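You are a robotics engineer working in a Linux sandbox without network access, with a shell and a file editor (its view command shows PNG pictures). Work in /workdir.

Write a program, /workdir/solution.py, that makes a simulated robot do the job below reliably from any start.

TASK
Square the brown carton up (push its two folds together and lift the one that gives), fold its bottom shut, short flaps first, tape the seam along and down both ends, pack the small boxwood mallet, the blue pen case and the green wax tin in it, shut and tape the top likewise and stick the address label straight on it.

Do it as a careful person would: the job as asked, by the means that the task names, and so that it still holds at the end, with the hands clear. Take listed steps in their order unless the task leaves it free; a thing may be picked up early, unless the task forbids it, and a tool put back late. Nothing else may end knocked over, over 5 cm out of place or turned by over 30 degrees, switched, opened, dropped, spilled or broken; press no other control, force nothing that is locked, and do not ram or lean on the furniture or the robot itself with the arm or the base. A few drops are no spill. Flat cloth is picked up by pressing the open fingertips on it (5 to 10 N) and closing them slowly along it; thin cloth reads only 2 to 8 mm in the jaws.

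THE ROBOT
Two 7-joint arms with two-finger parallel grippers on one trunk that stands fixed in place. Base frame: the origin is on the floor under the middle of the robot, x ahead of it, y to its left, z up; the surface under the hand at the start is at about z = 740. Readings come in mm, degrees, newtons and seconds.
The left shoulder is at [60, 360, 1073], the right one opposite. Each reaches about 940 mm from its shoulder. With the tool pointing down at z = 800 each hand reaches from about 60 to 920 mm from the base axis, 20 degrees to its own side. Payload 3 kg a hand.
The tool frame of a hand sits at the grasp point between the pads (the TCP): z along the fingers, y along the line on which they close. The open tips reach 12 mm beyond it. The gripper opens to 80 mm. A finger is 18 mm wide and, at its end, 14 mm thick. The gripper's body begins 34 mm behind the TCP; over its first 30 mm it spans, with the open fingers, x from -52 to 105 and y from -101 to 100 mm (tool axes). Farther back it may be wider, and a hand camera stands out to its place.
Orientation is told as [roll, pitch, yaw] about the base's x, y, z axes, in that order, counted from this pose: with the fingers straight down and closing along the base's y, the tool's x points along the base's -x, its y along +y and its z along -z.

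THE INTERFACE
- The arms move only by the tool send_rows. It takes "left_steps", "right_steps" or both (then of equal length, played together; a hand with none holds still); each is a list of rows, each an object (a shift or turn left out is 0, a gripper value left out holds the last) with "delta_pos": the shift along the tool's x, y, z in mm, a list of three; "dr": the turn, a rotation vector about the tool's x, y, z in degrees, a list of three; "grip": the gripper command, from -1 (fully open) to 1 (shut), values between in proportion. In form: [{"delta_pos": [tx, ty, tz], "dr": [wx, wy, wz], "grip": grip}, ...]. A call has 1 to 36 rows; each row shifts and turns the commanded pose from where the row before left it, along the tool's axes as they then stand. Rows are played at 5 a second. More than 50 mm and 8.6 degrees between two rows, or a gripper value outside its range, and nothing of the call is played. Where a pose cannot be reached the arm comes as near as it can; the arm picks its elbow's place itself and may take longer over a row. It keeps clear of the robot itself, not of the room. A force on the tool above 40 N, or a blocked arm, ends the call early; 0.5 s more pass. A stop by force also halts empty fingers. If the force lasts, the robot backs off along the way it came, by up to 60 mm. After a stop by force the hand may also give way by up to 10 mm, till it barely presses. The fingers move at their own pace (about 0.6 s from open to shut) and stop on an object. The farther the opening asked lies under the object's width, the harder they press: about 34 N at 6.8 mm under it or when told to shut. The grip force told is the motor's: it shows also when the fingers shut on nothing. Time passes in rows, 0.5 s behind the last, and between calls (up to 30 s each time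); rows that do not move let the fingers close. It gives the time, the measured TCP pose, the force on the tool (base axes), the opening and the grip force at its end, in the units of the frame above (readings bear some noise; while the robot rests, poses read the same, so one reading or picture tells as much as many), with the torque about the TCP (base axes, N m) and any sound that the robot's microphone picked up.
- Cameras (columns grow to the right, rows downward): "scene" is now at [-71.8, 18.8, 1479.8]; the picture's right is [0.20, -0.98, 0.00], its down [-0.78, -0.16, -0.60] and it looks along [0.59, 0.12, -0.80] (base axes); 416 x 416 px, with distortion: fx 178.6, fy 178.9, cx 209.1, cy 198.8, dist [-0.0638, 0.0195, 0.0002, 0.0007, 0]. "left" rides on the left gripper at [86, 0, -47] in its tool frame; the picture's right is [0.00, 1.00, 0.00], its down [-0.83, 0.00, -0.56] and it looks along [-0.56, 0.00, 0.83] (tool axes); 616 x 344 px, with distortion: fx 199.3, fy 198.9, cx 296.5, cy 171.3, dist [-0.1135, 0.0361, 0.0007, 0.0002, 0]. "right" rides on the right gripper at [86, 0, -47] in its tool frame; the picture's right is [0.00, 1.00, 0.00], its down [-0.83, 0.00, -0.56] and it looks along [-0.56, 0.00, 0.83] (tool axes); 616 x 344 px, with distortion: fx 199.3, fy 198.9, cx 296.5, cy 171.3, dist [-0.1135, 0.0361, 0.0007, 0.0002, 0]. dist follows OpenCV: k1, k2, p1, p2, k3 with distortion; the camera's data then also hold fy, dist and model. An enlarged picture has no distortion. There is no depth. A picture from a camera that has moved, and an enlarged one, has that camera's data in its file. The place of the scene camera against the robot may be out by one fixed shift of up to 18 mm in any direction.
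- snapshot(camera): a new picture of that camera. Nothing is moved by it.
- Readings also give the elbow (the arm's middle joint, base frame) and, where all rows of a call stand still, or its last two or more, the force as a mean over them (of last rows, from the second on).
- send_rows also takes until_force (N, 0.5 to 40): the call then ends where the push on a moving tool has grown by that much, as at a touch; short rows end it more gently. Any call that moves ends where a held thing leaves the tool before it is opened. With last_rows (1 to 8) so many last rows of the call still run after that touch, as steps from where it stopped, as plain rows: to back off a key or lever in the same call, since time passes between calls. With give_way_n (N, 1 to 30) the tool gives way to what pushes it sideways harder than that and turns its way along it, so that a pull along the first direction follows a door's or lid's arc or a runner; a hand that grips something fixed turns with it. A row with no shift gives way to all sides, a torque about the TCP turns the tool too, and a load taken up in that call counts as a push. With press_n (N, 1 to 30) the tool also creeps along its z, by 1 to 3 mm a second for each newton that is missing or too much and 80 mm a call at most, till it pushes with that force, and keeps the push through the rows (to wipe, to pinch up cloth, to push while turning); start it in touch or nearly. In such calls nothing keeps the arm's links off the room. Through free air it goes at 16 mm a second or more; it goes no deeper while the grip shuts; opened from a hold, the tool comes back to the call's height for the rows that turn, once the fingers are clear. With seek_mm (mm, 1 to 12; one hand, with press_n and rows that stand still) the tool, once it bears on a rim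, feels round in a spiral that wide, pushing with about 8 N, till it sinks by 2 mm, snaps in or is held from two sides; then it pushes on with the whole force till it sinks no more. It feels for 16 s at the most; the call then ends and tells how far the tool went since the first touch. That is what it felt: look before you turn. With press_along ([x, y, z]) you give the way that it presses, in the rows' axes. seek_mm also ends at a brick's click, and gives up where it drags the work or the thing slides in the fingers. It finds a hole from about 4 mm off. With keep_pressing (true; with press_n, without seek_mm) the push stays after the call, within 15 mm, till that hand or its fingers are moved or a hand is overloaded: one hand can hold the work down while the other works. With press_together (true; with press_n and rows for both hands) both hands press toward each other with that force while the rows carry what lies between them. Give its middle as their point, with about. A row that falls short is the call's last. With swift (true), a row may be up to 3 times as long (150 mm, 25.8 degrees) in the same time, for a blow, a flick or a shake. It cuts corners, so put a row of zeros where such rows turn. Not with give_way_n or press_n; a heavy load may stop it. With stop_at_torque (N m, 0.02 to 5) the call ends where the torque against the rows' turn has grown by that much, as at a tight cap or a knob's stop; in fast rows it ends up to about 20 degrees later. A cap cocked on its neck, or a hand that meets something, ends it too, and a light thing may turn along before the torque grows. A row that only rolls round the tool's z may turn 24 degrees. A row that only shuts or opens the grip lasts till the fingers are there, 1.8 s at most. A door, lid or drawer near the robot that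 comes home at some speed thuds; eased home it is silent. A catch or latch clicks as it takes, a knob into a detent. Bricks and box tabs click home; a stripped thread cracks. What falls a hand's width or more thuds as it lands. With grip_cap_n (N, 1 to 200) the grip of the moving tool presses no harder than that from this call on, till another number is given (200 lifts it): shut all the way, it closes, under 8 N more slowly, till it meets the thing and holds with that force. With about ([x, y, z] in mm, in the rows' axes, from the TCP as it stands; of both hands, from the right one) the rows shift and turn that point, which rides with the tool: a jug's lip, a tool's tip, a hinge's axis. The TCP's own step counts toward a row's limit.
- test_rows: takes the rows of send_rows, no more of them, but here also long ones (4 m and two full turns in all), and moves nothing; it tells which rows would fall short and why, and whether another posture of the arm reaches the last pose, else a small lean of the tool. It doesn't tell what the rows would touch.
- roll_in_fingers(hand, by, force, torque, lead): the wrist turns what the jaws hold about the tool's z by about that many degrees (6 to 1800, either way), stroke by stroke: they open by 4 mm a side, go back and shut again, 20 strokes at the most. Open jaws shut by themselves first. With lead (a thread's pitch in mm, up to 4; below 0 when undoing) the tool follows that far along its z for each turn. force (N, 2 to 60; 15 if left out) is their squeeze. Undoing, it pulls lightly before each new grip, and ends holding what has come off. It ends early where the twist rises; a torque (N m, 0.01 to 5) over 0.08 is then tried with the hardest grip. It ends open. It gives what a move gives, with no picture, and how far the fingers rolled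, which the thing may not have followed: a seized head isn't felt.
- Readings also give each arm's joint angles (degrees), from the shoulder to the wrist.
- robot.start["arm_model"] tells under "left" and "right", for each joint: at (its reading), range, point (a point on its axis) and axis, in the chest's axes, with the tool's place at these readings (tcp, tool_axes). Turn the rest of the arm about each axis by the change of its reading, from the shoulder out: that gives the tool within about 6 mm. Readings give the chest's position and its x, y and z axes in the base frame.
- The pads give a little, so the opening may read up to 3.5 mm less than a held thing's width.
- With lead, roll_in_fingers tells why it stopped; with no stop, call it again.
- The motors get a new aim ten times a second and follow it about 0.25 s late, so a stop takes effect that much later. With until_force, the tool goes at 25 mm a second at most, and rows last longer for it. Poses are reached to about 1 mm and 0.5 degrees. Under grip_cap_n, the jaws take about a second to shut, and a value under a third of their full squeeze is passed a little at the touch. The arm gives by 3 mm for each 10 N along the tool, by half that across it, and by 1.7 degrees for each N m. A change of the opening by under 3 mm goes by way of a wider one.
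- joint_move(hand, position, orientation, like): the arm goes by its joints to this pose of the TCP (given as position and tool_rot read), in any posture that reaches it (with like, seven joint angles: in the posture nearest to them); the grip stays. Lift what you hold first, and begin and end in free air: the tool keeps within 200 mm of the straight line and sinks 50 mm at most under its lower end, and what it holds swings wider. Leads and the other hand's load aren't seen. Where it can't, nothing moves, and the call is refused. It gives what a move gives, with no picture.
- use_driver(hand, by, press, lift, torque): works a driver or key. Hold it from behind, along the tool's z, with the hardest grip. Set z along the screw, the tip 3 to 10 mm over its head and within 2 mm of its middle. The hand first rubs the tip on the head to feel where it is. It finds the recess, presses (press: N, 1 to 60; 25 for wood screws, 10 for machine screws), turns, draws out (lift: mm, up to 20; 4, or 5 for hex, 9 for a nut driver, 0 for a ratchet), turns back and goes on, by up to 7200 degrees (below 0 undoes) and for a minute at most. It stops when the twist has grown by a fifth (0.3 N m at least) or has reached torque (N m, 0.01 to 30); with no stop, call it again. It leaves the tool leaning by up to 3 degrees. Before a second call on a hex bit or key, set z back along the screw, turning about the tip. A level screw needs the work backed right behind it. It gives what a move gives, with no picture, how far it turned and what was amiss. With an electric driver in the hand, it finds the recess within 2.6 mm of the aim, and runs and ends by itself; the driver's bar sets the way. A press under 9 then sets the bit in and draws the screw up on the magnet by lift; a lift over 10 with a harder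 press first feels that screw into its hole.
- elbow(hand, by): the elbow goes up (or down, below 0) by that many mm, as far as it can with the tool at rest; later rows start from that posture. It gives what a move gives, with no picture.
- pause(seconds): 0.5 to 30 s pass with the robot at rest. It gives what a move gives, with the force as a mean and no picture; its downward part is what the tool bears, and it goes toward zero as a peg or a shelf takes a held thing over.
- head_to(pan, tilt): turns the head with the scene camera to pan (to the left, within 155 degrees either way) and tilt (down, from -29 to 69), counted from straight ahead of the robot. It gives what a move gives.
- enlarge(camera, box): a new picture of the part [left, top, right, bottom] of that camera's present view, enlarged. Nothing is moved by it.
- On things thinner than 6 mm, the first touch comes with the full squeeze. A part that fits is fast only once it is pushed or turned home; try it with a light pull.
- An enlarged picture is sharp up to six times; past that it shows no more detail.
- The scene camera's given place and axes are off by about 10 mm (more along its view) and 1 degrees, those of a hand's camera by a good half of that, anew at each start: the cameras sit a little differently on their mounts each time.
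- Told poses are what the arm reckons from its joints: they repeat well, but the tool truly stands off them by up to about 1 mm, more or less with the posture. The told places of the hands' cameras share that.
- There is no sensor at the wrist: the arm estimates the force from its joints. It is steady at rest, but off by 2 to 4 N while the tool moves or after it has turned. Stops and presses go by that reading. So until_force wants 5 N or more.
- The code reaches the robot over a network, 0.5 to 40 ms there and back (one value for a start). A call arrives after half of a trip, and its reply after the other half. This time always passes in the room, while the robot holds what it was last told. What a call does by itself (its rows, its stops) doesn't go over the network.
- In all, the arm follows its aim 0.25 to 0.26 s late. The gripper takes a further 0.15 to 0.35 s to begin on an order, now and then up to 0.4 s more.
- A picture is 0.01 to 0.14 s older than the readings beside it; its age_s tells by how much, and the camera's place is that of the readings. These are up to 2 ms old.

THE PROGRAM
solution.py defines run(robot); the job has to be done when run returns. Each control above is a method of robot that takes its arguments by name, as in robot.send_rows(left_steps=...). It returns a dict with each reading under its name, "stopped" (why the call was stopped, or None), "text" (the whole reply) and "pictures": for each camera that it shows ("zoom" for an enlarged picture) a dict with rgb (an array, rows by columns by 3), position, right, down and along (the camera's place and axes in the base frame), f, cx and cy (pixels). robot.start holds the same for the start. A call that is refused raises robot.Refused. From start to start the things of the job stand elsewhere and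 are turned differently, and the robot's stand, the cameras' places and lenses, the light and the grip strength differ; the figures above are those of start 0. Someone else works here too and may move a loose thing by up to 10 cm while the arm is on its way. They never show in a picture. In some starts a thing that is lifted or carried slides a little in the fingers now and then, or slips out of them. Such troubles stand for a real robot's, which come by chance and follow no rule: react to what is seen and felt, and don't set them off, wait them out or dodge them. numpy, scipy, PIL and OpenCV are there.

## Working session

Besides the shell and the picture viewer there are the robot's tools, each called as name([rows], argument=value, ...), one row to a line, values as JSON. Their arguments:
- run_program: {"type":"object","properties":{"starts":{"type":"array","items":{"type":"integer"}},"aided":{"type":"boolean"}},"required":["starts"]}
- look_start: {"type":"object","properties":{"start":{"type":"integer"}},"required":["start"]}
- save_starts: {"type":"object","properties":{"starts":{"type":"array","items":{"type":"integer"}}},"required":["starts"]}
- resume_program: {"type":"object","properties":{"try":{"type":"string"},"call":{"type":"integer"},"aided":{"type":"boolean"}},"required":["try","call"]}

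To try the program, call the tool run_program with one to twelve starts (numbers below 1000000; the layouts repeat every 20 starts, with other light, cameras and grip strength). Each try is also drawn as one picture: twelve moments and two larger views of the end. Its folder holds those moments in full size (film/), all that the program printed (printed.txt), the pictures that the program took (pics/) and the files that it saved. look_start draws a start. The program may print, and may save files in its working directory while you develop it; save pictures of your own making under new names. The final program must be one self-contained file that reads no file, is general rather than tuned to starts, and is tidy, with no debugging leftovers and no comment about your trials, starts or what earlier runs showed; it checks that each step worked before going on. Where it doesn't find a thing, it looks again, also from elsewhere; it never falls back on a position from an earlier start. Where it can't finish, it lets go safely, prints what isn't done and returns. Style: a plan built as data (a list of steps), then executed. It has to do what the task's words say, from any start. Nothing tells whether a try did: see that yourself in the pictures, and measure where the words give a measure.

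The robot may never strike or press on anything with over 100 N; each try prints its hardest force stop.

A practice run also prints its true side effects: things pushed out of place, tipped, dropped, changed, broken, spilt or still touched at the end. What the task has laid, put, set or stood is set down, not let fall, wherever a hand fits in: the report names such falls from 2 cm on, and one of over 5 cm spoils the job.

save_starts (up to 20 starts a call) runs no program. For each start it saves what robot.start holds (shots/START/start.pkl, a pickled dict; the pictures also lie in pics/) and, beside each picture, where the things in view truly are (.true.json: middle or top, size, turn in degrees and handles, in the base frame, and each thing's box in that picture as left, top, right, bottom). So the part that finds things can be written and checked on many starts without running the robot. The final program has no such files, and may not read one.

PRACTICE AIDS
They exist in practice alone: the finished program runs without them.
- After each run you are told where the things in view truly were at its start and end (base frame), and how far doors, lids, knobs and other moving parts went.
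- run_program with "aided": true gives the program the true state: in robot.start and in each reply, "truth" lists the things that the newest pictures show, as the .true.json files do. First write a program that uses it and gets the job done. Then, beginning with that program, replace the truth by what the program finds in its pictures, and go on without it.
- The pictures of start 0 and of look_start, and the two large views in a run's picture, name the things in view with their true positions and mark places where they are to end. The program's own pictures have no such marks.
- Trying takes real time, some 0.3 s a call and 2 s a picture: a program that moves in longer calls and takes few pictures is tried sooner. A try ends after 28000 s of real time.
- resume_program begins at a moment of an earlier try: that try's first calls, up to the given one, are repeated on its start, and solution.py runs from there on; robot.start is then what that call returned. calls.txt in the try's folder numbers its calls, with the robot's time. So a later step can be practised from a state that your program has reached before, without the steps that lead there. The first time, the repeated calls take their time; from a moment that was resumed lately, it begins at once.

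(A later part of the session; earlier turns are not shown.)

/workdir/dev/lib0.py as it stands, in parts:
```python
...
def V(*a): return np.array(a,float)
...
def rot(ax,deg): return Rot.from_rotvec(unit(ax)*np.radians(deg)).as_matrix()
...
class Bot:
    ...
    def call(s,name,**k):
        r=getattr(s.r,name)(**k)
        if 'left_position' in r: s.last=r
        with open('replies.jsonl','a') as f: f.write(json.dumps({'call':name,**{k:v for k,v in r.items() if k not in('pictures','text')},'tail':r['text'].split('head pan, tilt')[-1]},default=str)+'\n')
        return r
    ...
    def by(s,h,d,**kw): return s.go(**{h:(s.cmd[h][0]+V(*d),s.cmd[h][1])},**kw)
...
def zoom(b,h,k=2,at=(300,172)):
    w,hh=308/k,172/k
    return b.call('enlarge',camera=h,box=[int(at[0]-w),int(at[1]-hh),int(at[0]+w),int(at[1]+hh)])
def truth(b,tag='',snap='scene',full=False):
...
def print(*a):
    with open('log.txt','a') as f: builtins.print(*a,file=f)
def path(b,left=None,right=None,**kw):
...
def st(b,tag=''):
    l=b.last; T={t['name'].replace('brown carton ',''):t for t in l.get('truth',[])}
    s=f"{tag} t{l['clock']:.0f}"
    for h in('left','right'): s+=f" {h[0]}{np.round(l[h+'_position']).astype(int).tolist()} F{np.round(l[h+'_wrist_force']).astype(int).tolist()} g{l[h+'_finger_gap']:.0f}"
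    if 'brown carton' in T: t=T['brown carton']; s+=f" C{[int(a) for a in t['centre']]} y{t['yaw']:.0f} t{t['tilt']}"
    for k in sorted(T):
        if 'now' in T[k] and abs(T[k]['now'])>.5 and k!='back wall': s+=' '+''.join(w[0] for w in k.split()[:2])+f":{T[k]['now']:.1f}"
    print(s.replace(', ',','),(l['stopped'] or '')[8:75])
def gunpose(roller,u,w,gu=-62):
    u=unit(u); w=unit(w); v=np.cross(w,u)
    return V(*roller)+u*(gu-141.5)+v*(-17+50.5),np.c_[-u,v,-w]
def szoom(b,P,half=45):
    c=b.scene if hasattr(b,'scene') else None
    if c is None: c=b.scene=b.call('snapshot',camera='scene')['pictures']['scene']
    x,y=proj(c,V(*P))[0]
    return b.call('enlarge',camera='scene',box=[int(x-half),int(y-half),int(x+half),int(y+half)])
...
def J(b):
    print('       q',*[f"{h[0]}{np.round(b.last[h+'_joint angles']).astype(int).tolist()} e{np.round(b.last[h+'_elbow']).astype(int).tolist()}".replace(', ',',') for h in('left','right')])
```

```bash
cd /workdir; dev/out 5 | tail -22; cp $(dev/last)/film.png view/a.png
```

```text
 t153 l[491,-14,1016] F[3,-1,-3] g60 r[492,-118,978] F[1,-1,5] g60 C[491,29,876] y-179 t90 bb:43.4 fb:-50.9 lb:85.8 lt:1.2 lw:89 rb:87.7 rw:89 
       q l[-28,-2,52,142,58,39,-112] e[127,322,1390] r[18,-4,4,142,54,41,-109] e[116,-335,1394]
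-3 t160 l[491,48,1001] F[4,0,-1] g60 r[493,-119,977] F[0,0,5] g60 C[492,32,876] y-180 t90 bb:41 lb:85.4 lt:1.2 lw:88.9 rb:87.6 rw:88.9 
45 t163 l[491,1,976] F[1,2,3] g60 r[493,-119,977] F[1,-1,3] g60 C[491,33,876] y180 t90 bb:41 fb:47.4 lb:87.2 lt:1.2 lw:89.8 rb:86.9 rw:89.8 
70 t165 l[492,-11,960] F[2,2,6] g60 r[493,-107,962] F[0,-1,7] g60 C[491,32,876] y-180 t90 bb:63.8 fb:69.5 lb:88.7 lt:1.2 lw:89.7 rb:88.5 rw:89.7 
85 t167 l[492,-14,950] F[2,-1,5] g60 r[492,-103,951] F[0,0,9] g60 C[491,32,876] y-180 t90 bb:79.9 fb:82.7 lb:89.3 lt:1.2 lw:89.7 rb:89.3 rw:89.7 
92 t168 l[492,-15,945] F[3,1,5] g60 r[493,-102,946] F[0,0,8] g60 C[491,31,876] y-180 t90 bb:87.7 fb:88.1 lb:89.6 lt:1.2 lw:89.7 rb:89.6 rw:89.7 
 t179 l[492,-15,945] F[4,1,4] g60 r[493,-102,945] F[0,1,8] g60 C[491,31,876] y-180 t90 bb:88.5 fb:88.6 lb:89.7 lt:1.2 lw:89.7 rb:89.6 rw:89.7 
40 t181 l[491,8,981] F[3,-1,-2] g60 r[492,-126,982] F[-1,1,0] g60 C[490,32,876] y-180 t90 bb:47.1 fb:47.8 lb:87.3 lt:1.2 lw:89.8 rb:87.2 rw:89.8 
 t185 l[442,-58,1036] F[-1,0,0] g80 r[451,-329,1051] F[1,1,1] g60 C[490,32,876] y-180 t90 bb:47.1 fb:47.8 lb:87.3 lt:1.2 lw:89.8 rb:87.2 rw:89.8 
 t190 l[442,-59,1036] F[0,0,2] g80 r[363,-444,770] F[-2,1,6] g22 C[490,32,876] y-180 t90 bb:47.1 fb:47.8 lb:87.3 lt:1.2 lw:89.8 rb:87.2 rw:89.8 
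 t197 l[442,-59,1036] F[0,1,1] g80 r[627,-258,1131] F[2,1,0] g22 C[490,32,876] y-180 t90 bb:47.1 fb:47.8 lb:87.3 lt:1.2 lw:89.8 rb:87.2 rw:89.8 
       q l[-56,-32,95,116,35,66,23] e[33,171,1338] r[-23,14,12,114,81,97,51] e[211,-406,1359]
85 t201 l[442,-59,951] F[-1,-1,8] g60 r[627,-258,1131] F[3,1,0] g22 C[490,32,876] y-180 t90 bb:82.4 fb:83.3 lb:89.4 lt:1.2 lw:89.8 rb:89.3 rw:89.8 
88 t202 l[442,-59,949] F[0,0,9] g59 r[627,-258,1131] F[3,1,0] g22 C[490,32,876] y-180 t90 bb:84.7 fb:85.5 lb:89.5 lt:1.2 lw:89.8 rb:89.5 rw:89.8 
90 t204 l[442,-59,946] F[1,1,10] g59 r[627,-258,1131] F[3,1,0] g22 C[490,32,876] y-180 t90 bb:87.1 fb:87.6 lb:89.6 lt:1.2 lw:89.8 rb:89.6 rw:89.8 
92 t205 l[442,-59,945] F[0,-2,10] g59 r[627,-258,1131] F[3,0,1] g22 C[490,32,876] y-180 t90 bb:89 fb:89.3 lb:89.7 lt:1.2 lw:89.8 rb:89.7 rw:89.8 
       q l[-52,-42,102,130,44,35,23] e[-16,132,1294] r[-23,14,12,114,81,97,51] e[211,-405,1359]
 t207 l[442,-60,944] F[2,0,9] g60 r[686,-58,1101] F[3,0,0] g22 C[490,32,876] y-180 t90 bb:89.3 fb:89.5 lb:89.7 lt:1.2 lw:89.8 rb:89.7 rw:89.8 
       q l[-52,-42,102,130,44,35,23] e[-16,132,1294] r[-10,27,23,102,89,75,52] e[274,-364,1320]
      F [2.7, -0.3, -0.3] T [0.06, 0.82, 0.5] gap 22 [('tape gun', [703, -57, 1041])]
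95 207.4 s enlarge
```

View /workdir/view/a.png

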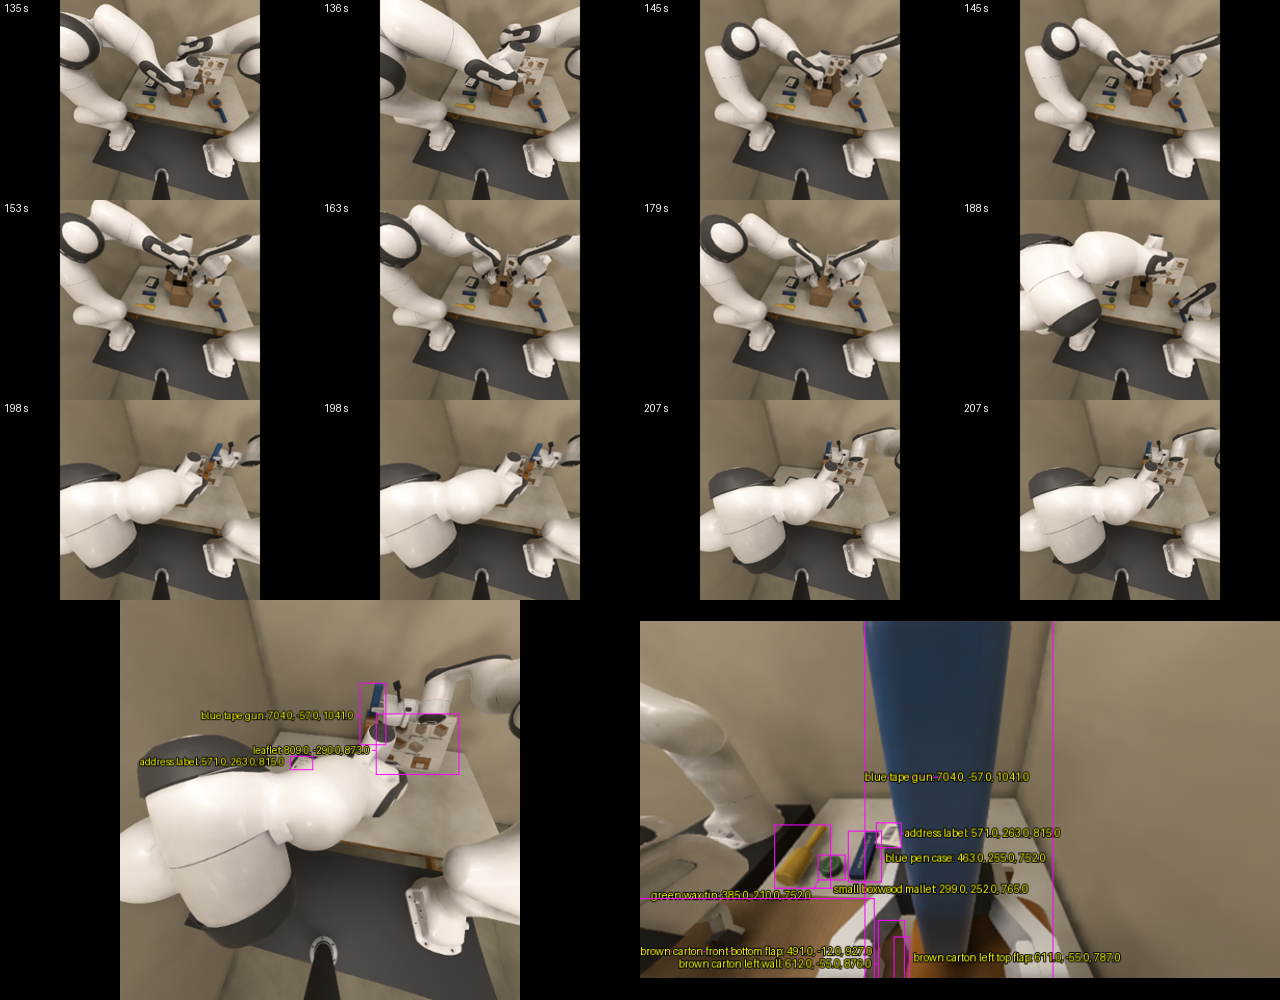

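```bash
cd /workdir; cat dev/lib0.py > solution.py; cat >> solution.py <<'E'
def run(robot):
    b=Bot(robot); Z=V(0,0,1); Y=V(0,1,0); X=V(1,0,0); W=-Y
    C=V(490.5,-56.5,927)
    def G(x,z,pitch,y=0): return gunpose(C+V(x,y,z),rot(W,-pitch)@X,W)
    def s(t): l=b.last; print(t,l['right_position'],'F',l['right_wrist_force'],'T',l['right_wrist_torque'],l['right_finger_gap'],'FL',l['left_wrist_force'],[t['centre'] for t in l['truth'] if t['name'] in('brown carton','blue tape gun')],(l['stopped'] or '')[:20])
    r=b.call('elbow',hand='left',by=100); print(r['text'][-200:]); J(b); truth(b)
    b.by('left',(0,0,-6)); b.call('pause',seconds=1); st(b); s('0')
    for x in(140,136,133,130,127): path(b,right=[G(x,-30,90)]*4); s(x)
    b.call('pause',seconds=2)
    for z in(-25,-15,-5): path(b,right=[G(128,z,90)]*4); s(z)
    szoom(b,C+V(100,0,0),40)
    for a in(0,30,60,90):
        t=np.radians(a); path(b,right=[G(122+12*np.cos(t)-6*np.cos(t),2+12*np.sin(t)-2*np.sin(t),90)]*4); s(a)
    for x in(110,95,80,65): path(b,right=[G(x+7,11,90)]+[G(x,11,90)]*4); s(x)
    szoom(b,C+V(100,0,0),40)
    for z in(20,30,45,60): path(b,right=[G(65,z,90)]*4); s(z)
    szoom(b,C+V(100,0,0),40); zoom(b,'right',1)
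E
```

```text
(no output)
```

resume_program(try="runs/030_start0", call=93, aided=true)

```text
start 0: the program crashed; ended at 241 s after 30 calls; force stops 0; side effects: order box back bottom is still touched; order box front bottom is still touched; order gun is still touched; picture: runs/031_start0/film.png
truly, at the start (base frame, mm): brown carton middle [410.0, -5.0, 742.0], turned -90.0 degrees; small boxwood mallet middle [299.0, 252.0, 765.0], turned 0.0 degrees; brown carton inside top [365.0, -5.0, 828.0], turned -90.0 degrees; blue pen case middle [463.0, 255.0, 752.0], turned -88.0 degrees; green wax tin middle [385.0, 210.0, 752.0], turned -90.0 degrees; address label middle [570.0, 235.0, 815.0], turned -90.0 degrees; brown carton left wall middle [410.0, 30.0, 749.0], turned to 2.0 degrees (shut 90.0, open 0.0); brown carton left bottom flap middle [320.0, 30.0, 749.0], turned to 0.0 degrees (shut 90.0, open 0.0); brown carton left top flap middle [500.0, 30.0, 749.0], turned to 0.0 degrees (shut 90.0, open 0.0); brown carton front bottom flap middle [316.0, -5.0, 742.0], turned to 0.0 degrees (shut 90.0, open 0.0); brown carton front top flap middle [504.0, -5.0, 742.0], turned to 0.0 degrees (shut 90.0, open 0.0); brown carton back wall middle [410.0, -175.0, 752.0], turned to 178.0 degrees (shut 90.0, open 0.0); label feeder middle [596.0, 235.0, 777.0], turned -90.0 degrees; brown carton back bottom flap middle [316.0, -175.0, 752.0], turned to 0.0 degrees (shut 90.0, open 0.0); brown carton back top flap middle [504.0, -175.0, 752.0], turned to 0.0 degrees (shut 90.0, open 0.0)
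truly, at the end (base frame, mm): brown carton middle [490.0, 30.0, 876.0], turned -180.0 degrees; small boxwood mallet middle [299.0, 252.0, 765.0], turned 0.0 degrees; blue pen case middle [463.0, 255.0, 752.0], turned -88.0 degrees; green wax tin middle [385.0, 210.0, 752.0], turned -90.0 degrees; address label middle [571.0, 263.0, 815.0], turned -101.0 degrees; brown carton right bottom flap middle [411.0, -58.0, 923.0], turned to 90.0 degrees (shut 90.0, open 0.0); brown carton back bottom flap middle [490.0, -101.0, 927.0], turned to 90.3 degrees (shut 90.0, open 0.0); brown carton front bottom flap middle [490.0, -14.0, 927.0], turned to 90.3 degrees (shut 90.0, open 0.0); blue tape gun middle [607.0, -55.0, 1131.0], turned 120.0 degrees; brown carton right wall middle [368.0, -58.0, 876.0], turned to 89.7 degrees (shut 90.0, open 0.0); brown carton back wall middle [490.0, -144.0, 876.0], turned to 90.3 degrees (shut 90.0, open 0.0); brown carton left bottom flap middle [569.0, -57.0, 923.0], turned to 90.0 degrees (shut 90.0, open 0.0); brown carton right top flap middle [368.0, -57.0, 786.0], turned to 0.0 degrees (shut 90.0, open 0.0); brown carton left wall middle [612.0, -57.0, 876.0], turned to 89.7 degrees (shut 90.0, open 0.0); label feeder middle [596.0, 258.0, 777.0], turned -101.0 degrees; leaflet middle [809.0, -290.0, 873.0], turned -90.0 degrees
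truly, parts that move: brown carton left wall turns from 90 (shut) to 0 (open) degrees: 2 at the start, 2 to 89.8 on the way, 89.7 at the end; brown carton left bottom flap turns from 90 (shut) to 0 (open) degrees: 0 at the start, 0 to 102.3 on the way, 90 at the end; brown carton left top flap turns from 90 (shut) to 0 (open) degrees: 0 at the start, 0 to 1.2 on the way, 1.1 at the end; brown carton front bottom flap turns from 90 (shut) to 0 (open) degrees: 0 at the start, -51 to 90.3 on the way, 90.3 at the end; brown carton front top flap turns from 90 (shut) to 0 (open) degrees: 0 at the start, 0 to 0 on the way, 0 at the end; brown carton back wall turns from 90 (shut) to 0 (open) degrees: 178 at the start, 90.2 to 178 on the way, 90.3 at the end; brown carton back bottom flap turns from 90 (shut) to 0 (open) degrees: 0 at the start, -51.4 to 90.3 on the way, 90.3 at the end; brown carton back top flap turns from 90 (shut) to 0 (open) degrees: 0 at the start, 0 to 0 on the way, 0 at the end
Traceback (most recent call last):
  File "solution.py", line 135, in run
    szoom(b,C+V(100,0,0),40); zoom(b,'right',1)
                              ~~~~^^^^^^^^^^^^^
  File "solution.py", line 55, in zoom
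    return b.call('enlarge',camera=h,box=[int(at[0]-w),int(at[1]-hh),int(at[0]+w),int(at[1]+hh)])
           ~~~~~~^^^^^^^^^^^^^^^^^^^^^^^^^^^^^^^^^^^^^^^^^^^^^^^^^^^^^^^^^^^^^^^^^^^^^^^^^^^^^^^^
  File "solution.py", line 21, in call
    r=getattr(s.r,name)(**k)
Refused: -8 is not a number from 0 to 616
```

```bash
cd /workdir; dev/out 4
```

```text
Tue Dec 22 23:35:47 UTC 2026
ow: [273.9, -362.9, 1320.1]
chest position: [-0, 0.1, 1073]
chest axes: [[1, 0, -0.0001], [0, 1, 0], [0.0001, 0, 1]]
head pan, tilt: [11.6, 53]
stops so far: 1, the hardest at 40 N
       q l[-90,-12,139,132,-18,27,66] e[114,234,1369] r[-10,27,23,102,88,75,52] e[274,-363,1320]
 C[490, 31, 876] y-180 t90 bb:89.6 bw:90.3 fb:90 lb:89.7 lt:1.1 lw:89.7 rb:89.7 rt:0 rw:89.7 
 t212 l[443,-60,944] F[1,1,20] g60 r[686,-57,1102] F[2,0,1] g22 C[490,30,876] y-180 t90 bb:90.3 fb:90.3 lb:90 lt:1.1 lw:89.7 rb:90 rw:89.7 
0 [685.7, -56.9, 1101.6] F [2.5, 0.3, 0.9] T [-0.08, 0.84, 0.38] 22 FL [1.2, 1.3, 19.8] [[490, 30, 876], [703, -56, 1041]] 
140 [663.9, -55.8, 1101] F [3.1, 1.1, 0.9] T [-0.19, 0.75, 0.41] 22 FL [0.2, 0.9, 19.3] [[490, 30, 876], [682, -55, 1040]] 
136 [660, -55.8, 1101.1] F [2.6, 1.7, 0.6] T [-0.07, 0.8, 0.43] 22 FL [0.6, 0.9, 19.2] [[490, 30, 876], [678, -55, 1041]] 
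133 [657.3, -55.5, 1101.1] F [3.6, 1, 0.2] T [-0.07, 0.51, 0.4] 22 FL [0.8, 0.8, 20.5] [[490, 30, 876], [675, -55, 1041]] 
130 [655, -56.3, 1100.6] F [6.2, 1.2, 0.5] T [-0.02, 0.23, 0.48] 22 FL [0.9, 0.9, 20.4] [[490, 30, 876], [674, -55, 1041]] 
   NOTE heard: rip
127 [652.3, -56.5, 1101.2] F [7.3, 2.5, 0.6] T [-0.05, -0.12, 0.41] 22 FL [0.8, 0.8, 20.8] [[490, 30, 876], [672, -55, 1042]] 
-25 [652.9, -55.9, 1106.1] F [6, 0.7, -0.1] T [-0.02, 0.02, 0.39] 22 FL [1.3, 1.1, 20.8] [[490, 30, 876], [672, -55, 1046]] 
-15 [652.7, -56.7, 1116.2] F [6.5, 0.6, -1.1] T [0.12, 0.04, 0.48] 22 FL [0.4, 1, 20.6] [[490, 30, 876], [672, -56, 1056]] 
   NOTE heard: rip
-5 [652.6, -56.3, 1125.6] F [6.6, -0.2, -0.5] T [0, -0.03, 0.42] 22 FL [1.1, 1.5, 20.2] [[490, 30, 876], [672, -56, 1066]] 
   NOTE heard: rip
0 [652, -55.3, 1133.3] F [5.7, 2.2, 3] T [-0.03, 0.42, 0.57] 22 FL [1.4, 0.6, 19.8] [[490, 30, 876], [671, -55, 1073]] 
30 [651.2, -55.6, 1138] F [1.9, 2.1, 1] T [-0.07, 0.81, 0.42] 22 FL [1.7, 1.4, 19.7] [[490, 30, 876], [669, -55, 1078]] 
60 [649, -56, 1141.4] F [3.5, -0.7, 0.1] T [0.04, 0.82, 0.6] 22 FL [1.6, 1, 20] [[490, 30, 876], [667, -55, 1081]] 
90 [645.9, -55.6, 1143] F [3.6, 1.4, 0.1] T [0.02, 0.88, 0.6] 22 FL [1.9, 1, 19.3] [[490, 30, 876], [664, -54, 1083]] 
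110 [633.8, -56.1, 1142.4] F [2.9, 0.6, 2] T [0.11, 0.83, 0.44] 22 FL [1.2, 0.9, 18.9] [[490, 30, 876], [651, -55, 1082]] 
95 [619.1, -56, 1142.3] F [3.6, 0.7, 2.6] T [0.13, 0.9, 0.57] 22 FL [0.8, 1.1, 19] [[490, 30, 876], [637, -55, 1082]] 
   NOTE heard: rip
80 [603.9, -56, 1142.3] F [3, 1.9, 4.1] T [0.11, 0.91, 0.55] 22 FL [1.7, 0.8, 18.8] [[490, 30, 876], [621, -55, 1082]] 
   NOTE heard: rip
65 [588.9, -55.8, 1142.5] F [3.4, 0.5, 3.7] T [0.02, 0.84, 0.56] 22 FL [0.8, 1, 19.4] [[490, 30, 876], [606, -55, 1082]] 
20 [588.6, -55.8, 1150.3] F [2, 2, -0.1] T [0.05, 0.75, 0.39] 22 FL [0.7, 0.7, 19.4] [[490, 30, 876], [606, -55, 1090]] 
30 [589.2, -55.5, 1161.5] F [2.1, 0.7, -0.5] T [0.05, 0.76, 0.43] 22 FL [0.6, 0.3, 20] [[490, 30, 876], [607, -54, 1101]] 
45 [589.1, -56.4, 1176.2] F [1.8, 1.5, 0.7] T [0.05, 0.76, 0.38] 22 FL [0.9, 0.2, 20.1] [[490, 30, 876], [607, -55, 1116]] 
60 [589.1, -55.9, 1191] F [3.7, 1.1, -0.4] T [0.12, 0.76, 0.54] 22 FL [1.7, 0.4, 19.6] [[490, 30, 876], [607, -55, 1131]] 
122 241.4 s enlarge
```

View /workdir/view/m.png

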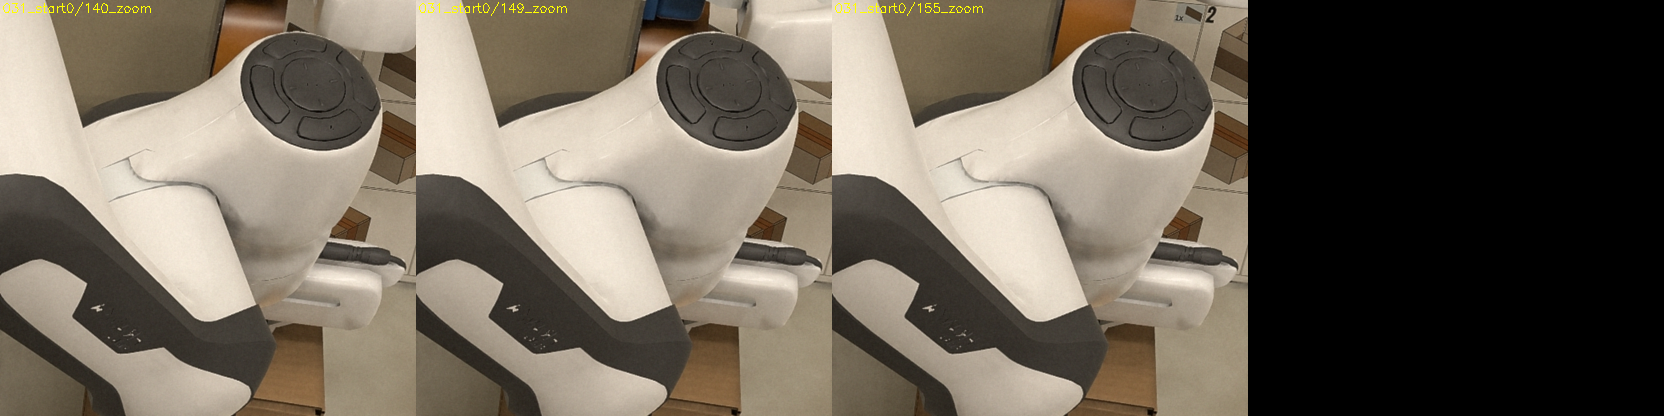

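```bash
cd /workdir; ls; cat dev/lib0.py
```

```text
dev
pics
runs
shots
solution.py
start0
view
import numpy as np, cv2, json, pickle
from scipy.spatial.transform import Rotation as Rot
R0=np.diag([-1.,1,-1])
def V(*a): return np.array(a,float)
def unit(v): v=np.asarray(v,float); return v/np.linalg.norm(v)
def rpy(r,p,y): return Rot.from_euler('xyz',[r,p,y],degrees=True).as_matrix()@R0
def to_rpy(R): return Rot.from_matrix(R@R0).as_euler('xyz',degrees=True).tolist()
def rot(ax,deg): return Rot.from_rotvec(unit(ax)*np.radians(deg)).as_matrix()
def frame(z,x=None,y=None):
    z=unit(z)
    if x is not None:
        y=unit(np.cross(z,x)); x=np.cross(y,z)
    else:
        x=unit(np.cross(y,z)); y=np.cross(z,x)
    return np.c_[x,y,z]
class Bot:
    def __init__(s,robot):
        s.r=robot; s.last=robot.start; s.n=0; s.cmd={h:s.pose(h) for h in('left','right')}
    def pose(s,h): return V(*s.last[h+'_position']),rpy(*s.last[h+'_tool_rot'])
    def call(s,name,**k):
        r=getattr(s.r,name)(**k)
        if 'left_position' in r: s.last=r
        with open('replies.jsonl','a') as f: f.write(json.dumps({'call':name,**{k:v for k,v in r.items() if k not in('pictures','text')},'tail':r['text'].split('head pan, tilt')[-1]},default=str)+'\n')
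        return r
    def show(s,tag=''):
        l=s.last
        print(tag,'t',l['clock'],'stop:',l['stopped'])
        for h in('left','right'):
            print('   ',h[0],l[h+'_position'],l[h+'_tool_rot'],'F',l[h+'_wrist_force'],'T',l[h+'_wrist_torque'],'gap',l[h+'_finger_gap'],l[h+'_finger_force'])
    def go(s,left=None,right=None,step=40,turn=8,**kw):
        tg={h:t for h,t in(('left',left),('right',right)) if t is not None}
        n=1
        for h,t in tg.items():
            p,R=s.cmd[h]
            n=max(n,int(np.ceil(np.linalg.norm(t[0]-p)/step)),int(np.ceil(np.degrees(Rot.from_matrix(R.T@t[1]).magnitude())/turn)))
        P={}
        for h,t in tg.items():
            p,R=s.cmd[h]; w=Rot.from_matrix(R.T@t[1]).as_rotvec()
            P[h]=[(p+(t[0]-p)*i/n,R@Rot.from_rotvec(w*i/n).as_matrix())+tuple(t[2:]) for i in range(1,n+1)]
        return path(s,**P,**kw)
    def by(s,h,d,**kw): return s.go(**{h:(s.cmd[h][0]+V(*d),s.cmd[h][1])},**kw)
def cam_pose(target,along,dist,down):
    a=unit(along); r=unit(np.cross(down,a)); d=np.cross(a,r)
    C=np.c_[r,d,a]; T=np.c_[V(0,1,0),V(-.829,0,-.559),V(-.559,0,.829)]
    R=C@T.T; R=Rot.from_matrix(R).as_matrix()
    return V(*target)-a*dist-R@V(86,0,-47),R
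def proj(c,P):
    P=np.atleast_2d(P)-c['position']; x=P@c['right']/(P@c['along']); y=P@c['down']/(P@c['along'])
    if 'dist' in c:
        k1,k2,p1,p2,k3=c['dist']; r2=x*x+y*y; g=1+k1*r2+k2*r2*r2
        x,y=x*g+2*p1*x*y+p2*(r2+2*x*x),y*g+p1*(r2+2*y*y)+2*p2*x*y
    return np.c_[c['cx']+c['f']*x,c['cy']+c.get('fy',c['f'])*y]
def zoom(b,h,k=2,at=(300,172)):
    w,hh=308/k,172/k
    return b.call('enlarge',camera=h,box=[int(at[0]-w),int(at[1]-hh),int(at[0]+w),int(at[1]+hh)])
def truth(b,tag='',snap='scene',full=False):
    r=b.call('snapshot',camera=snap) if snap else b.last
    T={t['name'].replace('brown carton ',''):t for t in r.get('truth',[])}
    s=tag+' '
    if 'brown carton' in T: t=T['brown carton']; s+=f"C{t['centre']} y{t['yaw']} t{t['tilt']} "
    elif 'inside' in T: s+=f"I{T['inside']['top']} {T['inside']['yaw']} "
    for k in sorted(T):
        if 'now' in T[k]: s+=''.join(w[0] for w in k.split()[:2])+f":{T[k]['now']:.1f} "
    print(s)
    if full:
        for k in T: print('     ',k,{a:v for a,v in T[k].items() if a in('centre','pivot','axis','yaw','tilt','handles')})
    return T
def brief(b,tag=''):
    l=b.last
    print(tag,l['clock'],*[f"{h[0]}{l[h+'_position']} F{l[h+'_wrist_force']} g{l[h+'_finger_gap']}" for h in('left','right')],l['stopped'] or '')
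import builtins
def print(*a):
    with open('log.txt','a') as f: builtins.print(*a,file=f)
def path(b,left=None,right=None,**kw):
    rows={}
    for h,T in(('left',left),('right',right)):
        if T is None: continue
        p,R=b.cmd[h]; L=[]
        for t in T:
            row={'delta_pos':(R.T@(t[0]-p)).tolist(),'dr':np.degrees(Rot.from_matrix(R.T@t[1]).as_rotvec()).tolist()}
            if len(t)>2: row['grip']=t[2]
            L.append(row); p,R=t[0],t[1]
        rows[h+'_steps']=L; n=len(L); b.cmd[h]=(p,R)
    for i in range(0,n,36):
        r=b.call('send_rows',**{k:v[i:i+36] for k,v in rows.items()},**kw)
        if r['stopped'] or 'press_n' in kw:
            for h in('left','right'):
                if h+'_steps' in rows or 'limit' in (r['stopped'] or ''): b.cmd[h]=b.pose(h)
        tail=r['text'].split('head pan, tilt')[1].split('\n')[1:]
        tail=[t for t in tail if t!=r['stopped'] and not t.startswith('stops so far')]
        if tail: print('   NOTE',' / '.join(tail)[:400])
        if r['stopped']: break
    for h in('left','right'):
        p,R=b.pose(h); e=np.linalg.norm(p-b.cmd[h][0]); a=np.degrees(Rot.from_matrix(R.T@b.cmd[h][1]).magnitude())
        if e>4+.5*np.linalg.norm(r[h+'_wrist_force']) or a>6: print('   RESYNC',h,round(e,1),round(a,1)); b.cmd[h]=(p,R)
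    return r

def st(b,tag=''):
    l=b.last; T={t['name'].replace('brown carton ',''):t for t in l.get('truth',[])}
    s=f"{tag} t{l['clock']:.0f}"
    for h in('left','right'): s+=f" {h[0]}{np.round(l[h+'_position']).astype(int).tolist()} F{np.round(l[h+'_wrist_force']).astype(int).tolist()} g{l[h+'_finger_gap']:.0f}"
    if 'brown carton' in T: t=T['brown carton']; s+=f" C{[int(a) for a in t['centre']]} y{t['yaw']:.0f} t{t['tilt']}"
    for k in sorted(T):
        if 'now' in T[k] and abs(T[k]['now'])>.5 and k!='back wall': s+=' '+''.join(w[0] for w in k.split()[:2])+f":{T[k]['now']:.1f}"
    print(s.replace(', ',','),(l['stopped'] or '')[8:75])
def gunpose(roller,u,w,gu=-62):
    u=unit(u); w=unit(w); v=np.cross(w,u)
    return V(*roller)+u*(gu-141.5)+v*(-17+50.5),np.c_[-u,v,-w]
def szoom(b,P,half=45):
    c=b.scene if hasattr(b,'scene') else None
    if c is None: c=b.scene=b.call('snapshot',camera='scene')['pictures']['scene']
    x,y=proj(c,V(*P))[0]
    return b.call('enlarge',camera='scene',box=[int(x-half),int(y-half),int(x+half),int(y+half)])
def ft(b,h='right'):
    l=b.last; g=[t for t in l.get('truth',[]) if 'tape' in t['name']]
    print('      F',l[h+'_wrist_force'],'T',l[h+'_wrist_torque'],'gap',l[h+'_finger_gap'],[(t['name'][5:],t['centre']) for t in g])
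def J(b):
    print('       q',*[f"{h[0]}{np.round(b.last[h+'_joint angles']).astype(int).tolist()} e{np.round(b.last[h+'_elbow']).astype(int).tolist()}".replace(', ',',') for h in('left','right')])
```

```bash
cd /workdir; ls runs; for r in 030 031; do echo "=== $r"; sed -n '/^def run/,$p' runs/${r}_start0/solution.py; done; cat dev/out dev/last
```

```text
002_start0
003_start0
004_start0
005_start0
006_start0
007_start0
008_start0
009_start0
010_start0
011_start0
012_start0
013_start0
014_start0
015_start0
016_start0
017_start0
018_start0
019_start0
020_start0
021_start0
022_start0
023_start0
024_start0
025_start0
026_start0
027_start0
028_start0
029_start0
030_start0
031_start0
=== 030
def run(robot):
    b=Bot(robot); Z=V(0,0,1); Y=V(0,1,0); X=V(1,0,0)
    T=truth(b); C=V(492,-58.5,927)
    def hand(o,H,ph,off=0,tau=30,r=50,side=1,g=-.5):
        if r is None: r=np.interp(ph,[-53,-15,40],[68,72,60])
        f=np.radians(ph); d=Z*np.cos(f)-o*np.sin(f); n=side*(Z*np.sin(f)+o*np.cos(f))
        R=rot(np.cross(Z,o),tau)@frame(-Z,x=o)
        a,c,e=R@V(-9*side,0,12),R@V(9*side,0,12),R@V(-9*side,0,12-(85-r))
        k=np.argmin([n@a,n@c,n@e])
        p=H+[r*d-a,(r-18)*d-c,85*d-e][k]
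        return p+n*(1.75+off),R,g
    def both(A,o,w,dz=0,**k):
        r=path(b,left=[hand(o,C+w*o+dz*Z,a,**k) for a in A],right=[hand(-o,C-w*o+dz*Z,a,**k) for a in A]); st(b,A[-1]); return r
    def up(t,h): return (t[0]+Z*h,)+t[1:]
    k=dict(tau=35,r=None); RL=rpy(0,0,-90)
    b.go(left=(C+V(0,30,90),RL,-1),right=up(hand(-Y,C-120*Y,-53,15,**k),80)); st(b)
    b.go(left=(C+V(0,30,45),RL),right=hand(-Y,C-120*Y,-53,15,**k)); b.go(left=(C+V(0,30,-6),RL),right=hand(-Y,C-87*Y,-53,15,**k),step=8); st(b); J(b)
    pass
    for A in(range(-53,-20,5),range(-20,1,5),range(5,21,5),range(25,46,5)):
        path(b,right=[hand(-Y,C-87*Y,a,**k) for a in list(A)+[A[-1]]*3]); st(b,A[-1])
    pass
    b.go(left=(C+V(0,45,90),RL,-.5),step=15); st(b)
    b.go(left=up(hand(Y,C+120*Y,-53,15,**k),80)); b.go(left=hand(Y,C+120*Y,-53,15,**k)); b.go(left=hand(Y,C+87*Y,-53,15,**k)); J(b)
    for A in(range(-53,1,5),range(5,46,5)):
        path(b,left=[hand(Y,C+87*Y,a,**k) for a in list(A)+[A[-1]]*3]); st(b,A[-1])
    for A in(range(50,71,5),range(75,86,5),[90,92]): both(list(A)+[A[-1]]*3,Y,87,**k)
    pass; b.call('pause',seconds=10); st(b)
    both(list(range(85,39,-5)),Y,87,off=4,**k)
    b.go(left=up(b.cmd['left'],60),right=up(b.cmd['right'],60))
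    b.go(left=(C+V(-50,0,110),rpy(0,0,0),-1),right=(V(450,-330,1050),rpy(0,0,10))); st(b)
    pass
    a=np.radians(10); u=V(np.cos(a),np.sin(a),0); v=V(-np.sin(a),np.cos(a),0)
    p,R=gunpose(V(419,-416,769)+u*141.5-v*50.5,u,Z)
    b.go(right=(p+V(0,0,120),R,-.3)); b.go(right=(p,R),step=20); b.go(right=(p,R,1)); st(b)
    b.by('right',(0,0,20),step=5); b.by('right',(0,0,230))
    W=-Y
    def G(x,z,pitch,y=0): return gunpose(C+V(x,y,z),rot(W,-pitch)@X,W)
    b.go(right=G(100,0,90,-200)); st(b); J(b)
    R=rot(Y,-20)@rpy(0,0,0)
    def both2(a,r=57):
        f=np.radians(a); return C+V(-55,0,r*np.cos(f)+1.75*np.sin(f))-R@V(9,0,12),R,max(-1,1-(87-r*np.sin(f))/20)
    b.go(left=up(both2(55),20))
    for A in(range(55,86,5),[88],[90],[92]):
        path(b,left=[both2(a) for a in list(A)+[A[-1]]*3]); st(b,A[-1])
    pass; J(b)
    b.go(right=G(160,0,90,-130)); b.go(right=G(160,-30,90)); st(b); J(b); ft(b)
    szoom(b,C,60)
=== 031
def run(robot):
    b=Bot(robot); Z=V(0,0,1); Y=V(0,1,0); X=V(1,0,0); W=-Y
    C=V(490.5,-56.5,927)
    def G(x,z,pitch,y=0): return gunpose(C+V(x,y,z),rot(W,-pitch)@X,W)
    def s(t): l=b.last; print(t,l['right_position'],'F',l['right_wrist_force'],'T',l['right_wrist_torque'],l['right_finger_gap'],'FL',l['left_wrist_force'],[t['centre'] for t in l['truth'] if t['name'] in('brown carton','blue tape gun')],(l['stopped'] or '')[:20])
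    r=b.call('elbow',hand='left',by=100); print(r['text'][-200:]); J(b); truth(b)
    b.by('left',(0,0,-6)); b.call('pause',seconds=1); st(b); s('0')
    for x in(140,136,133,130,127): path(b,right=[G(x,-30,90)]*4); s(x)
    b.call('pause',seconds=2)
    for z in(-25,-15,-5): path(b,right=[G(128,z,90)]*4); s(z)
    szoom(b,C+V(100,0,0),40)
    for a in(0,30,60,90):
        t=np.radians(a); path(b,right=[G(122+12*np.cos(t)-6*np.cos(t),2+12*np.sin(t)-2*np.sin(t),90)]*4); s(a)
    for x in(110,95,80,65): path(b,right=[G(x+7,11,90)]+[G(x,11,90)]*4); s(x)
    szoom(b,C+V(100,0,0),40)
    for z in(20,30,45,60): path(b,right=[G(65,z,90)]*4); s(z)
    szoom(b,C+V(100,0,0),40); zoom(b,'right',1)
#!/bin/bash
cd /workdir; date; R=$(dev/last); sed "s/\.0\b//g" $R/log.txt | cut -c1-${2:-220}; tail -1 $R/calls.txt; ls $R/pics/*zoom.png >/dev/null 2>&1 && python3 dev/montage.py view/m.png ${1:-3} 1 $R/pics/*zoom.png
#!/bin/bash
ls -d /workdir/runs/* | sort -V | tail -${1:-1}
```

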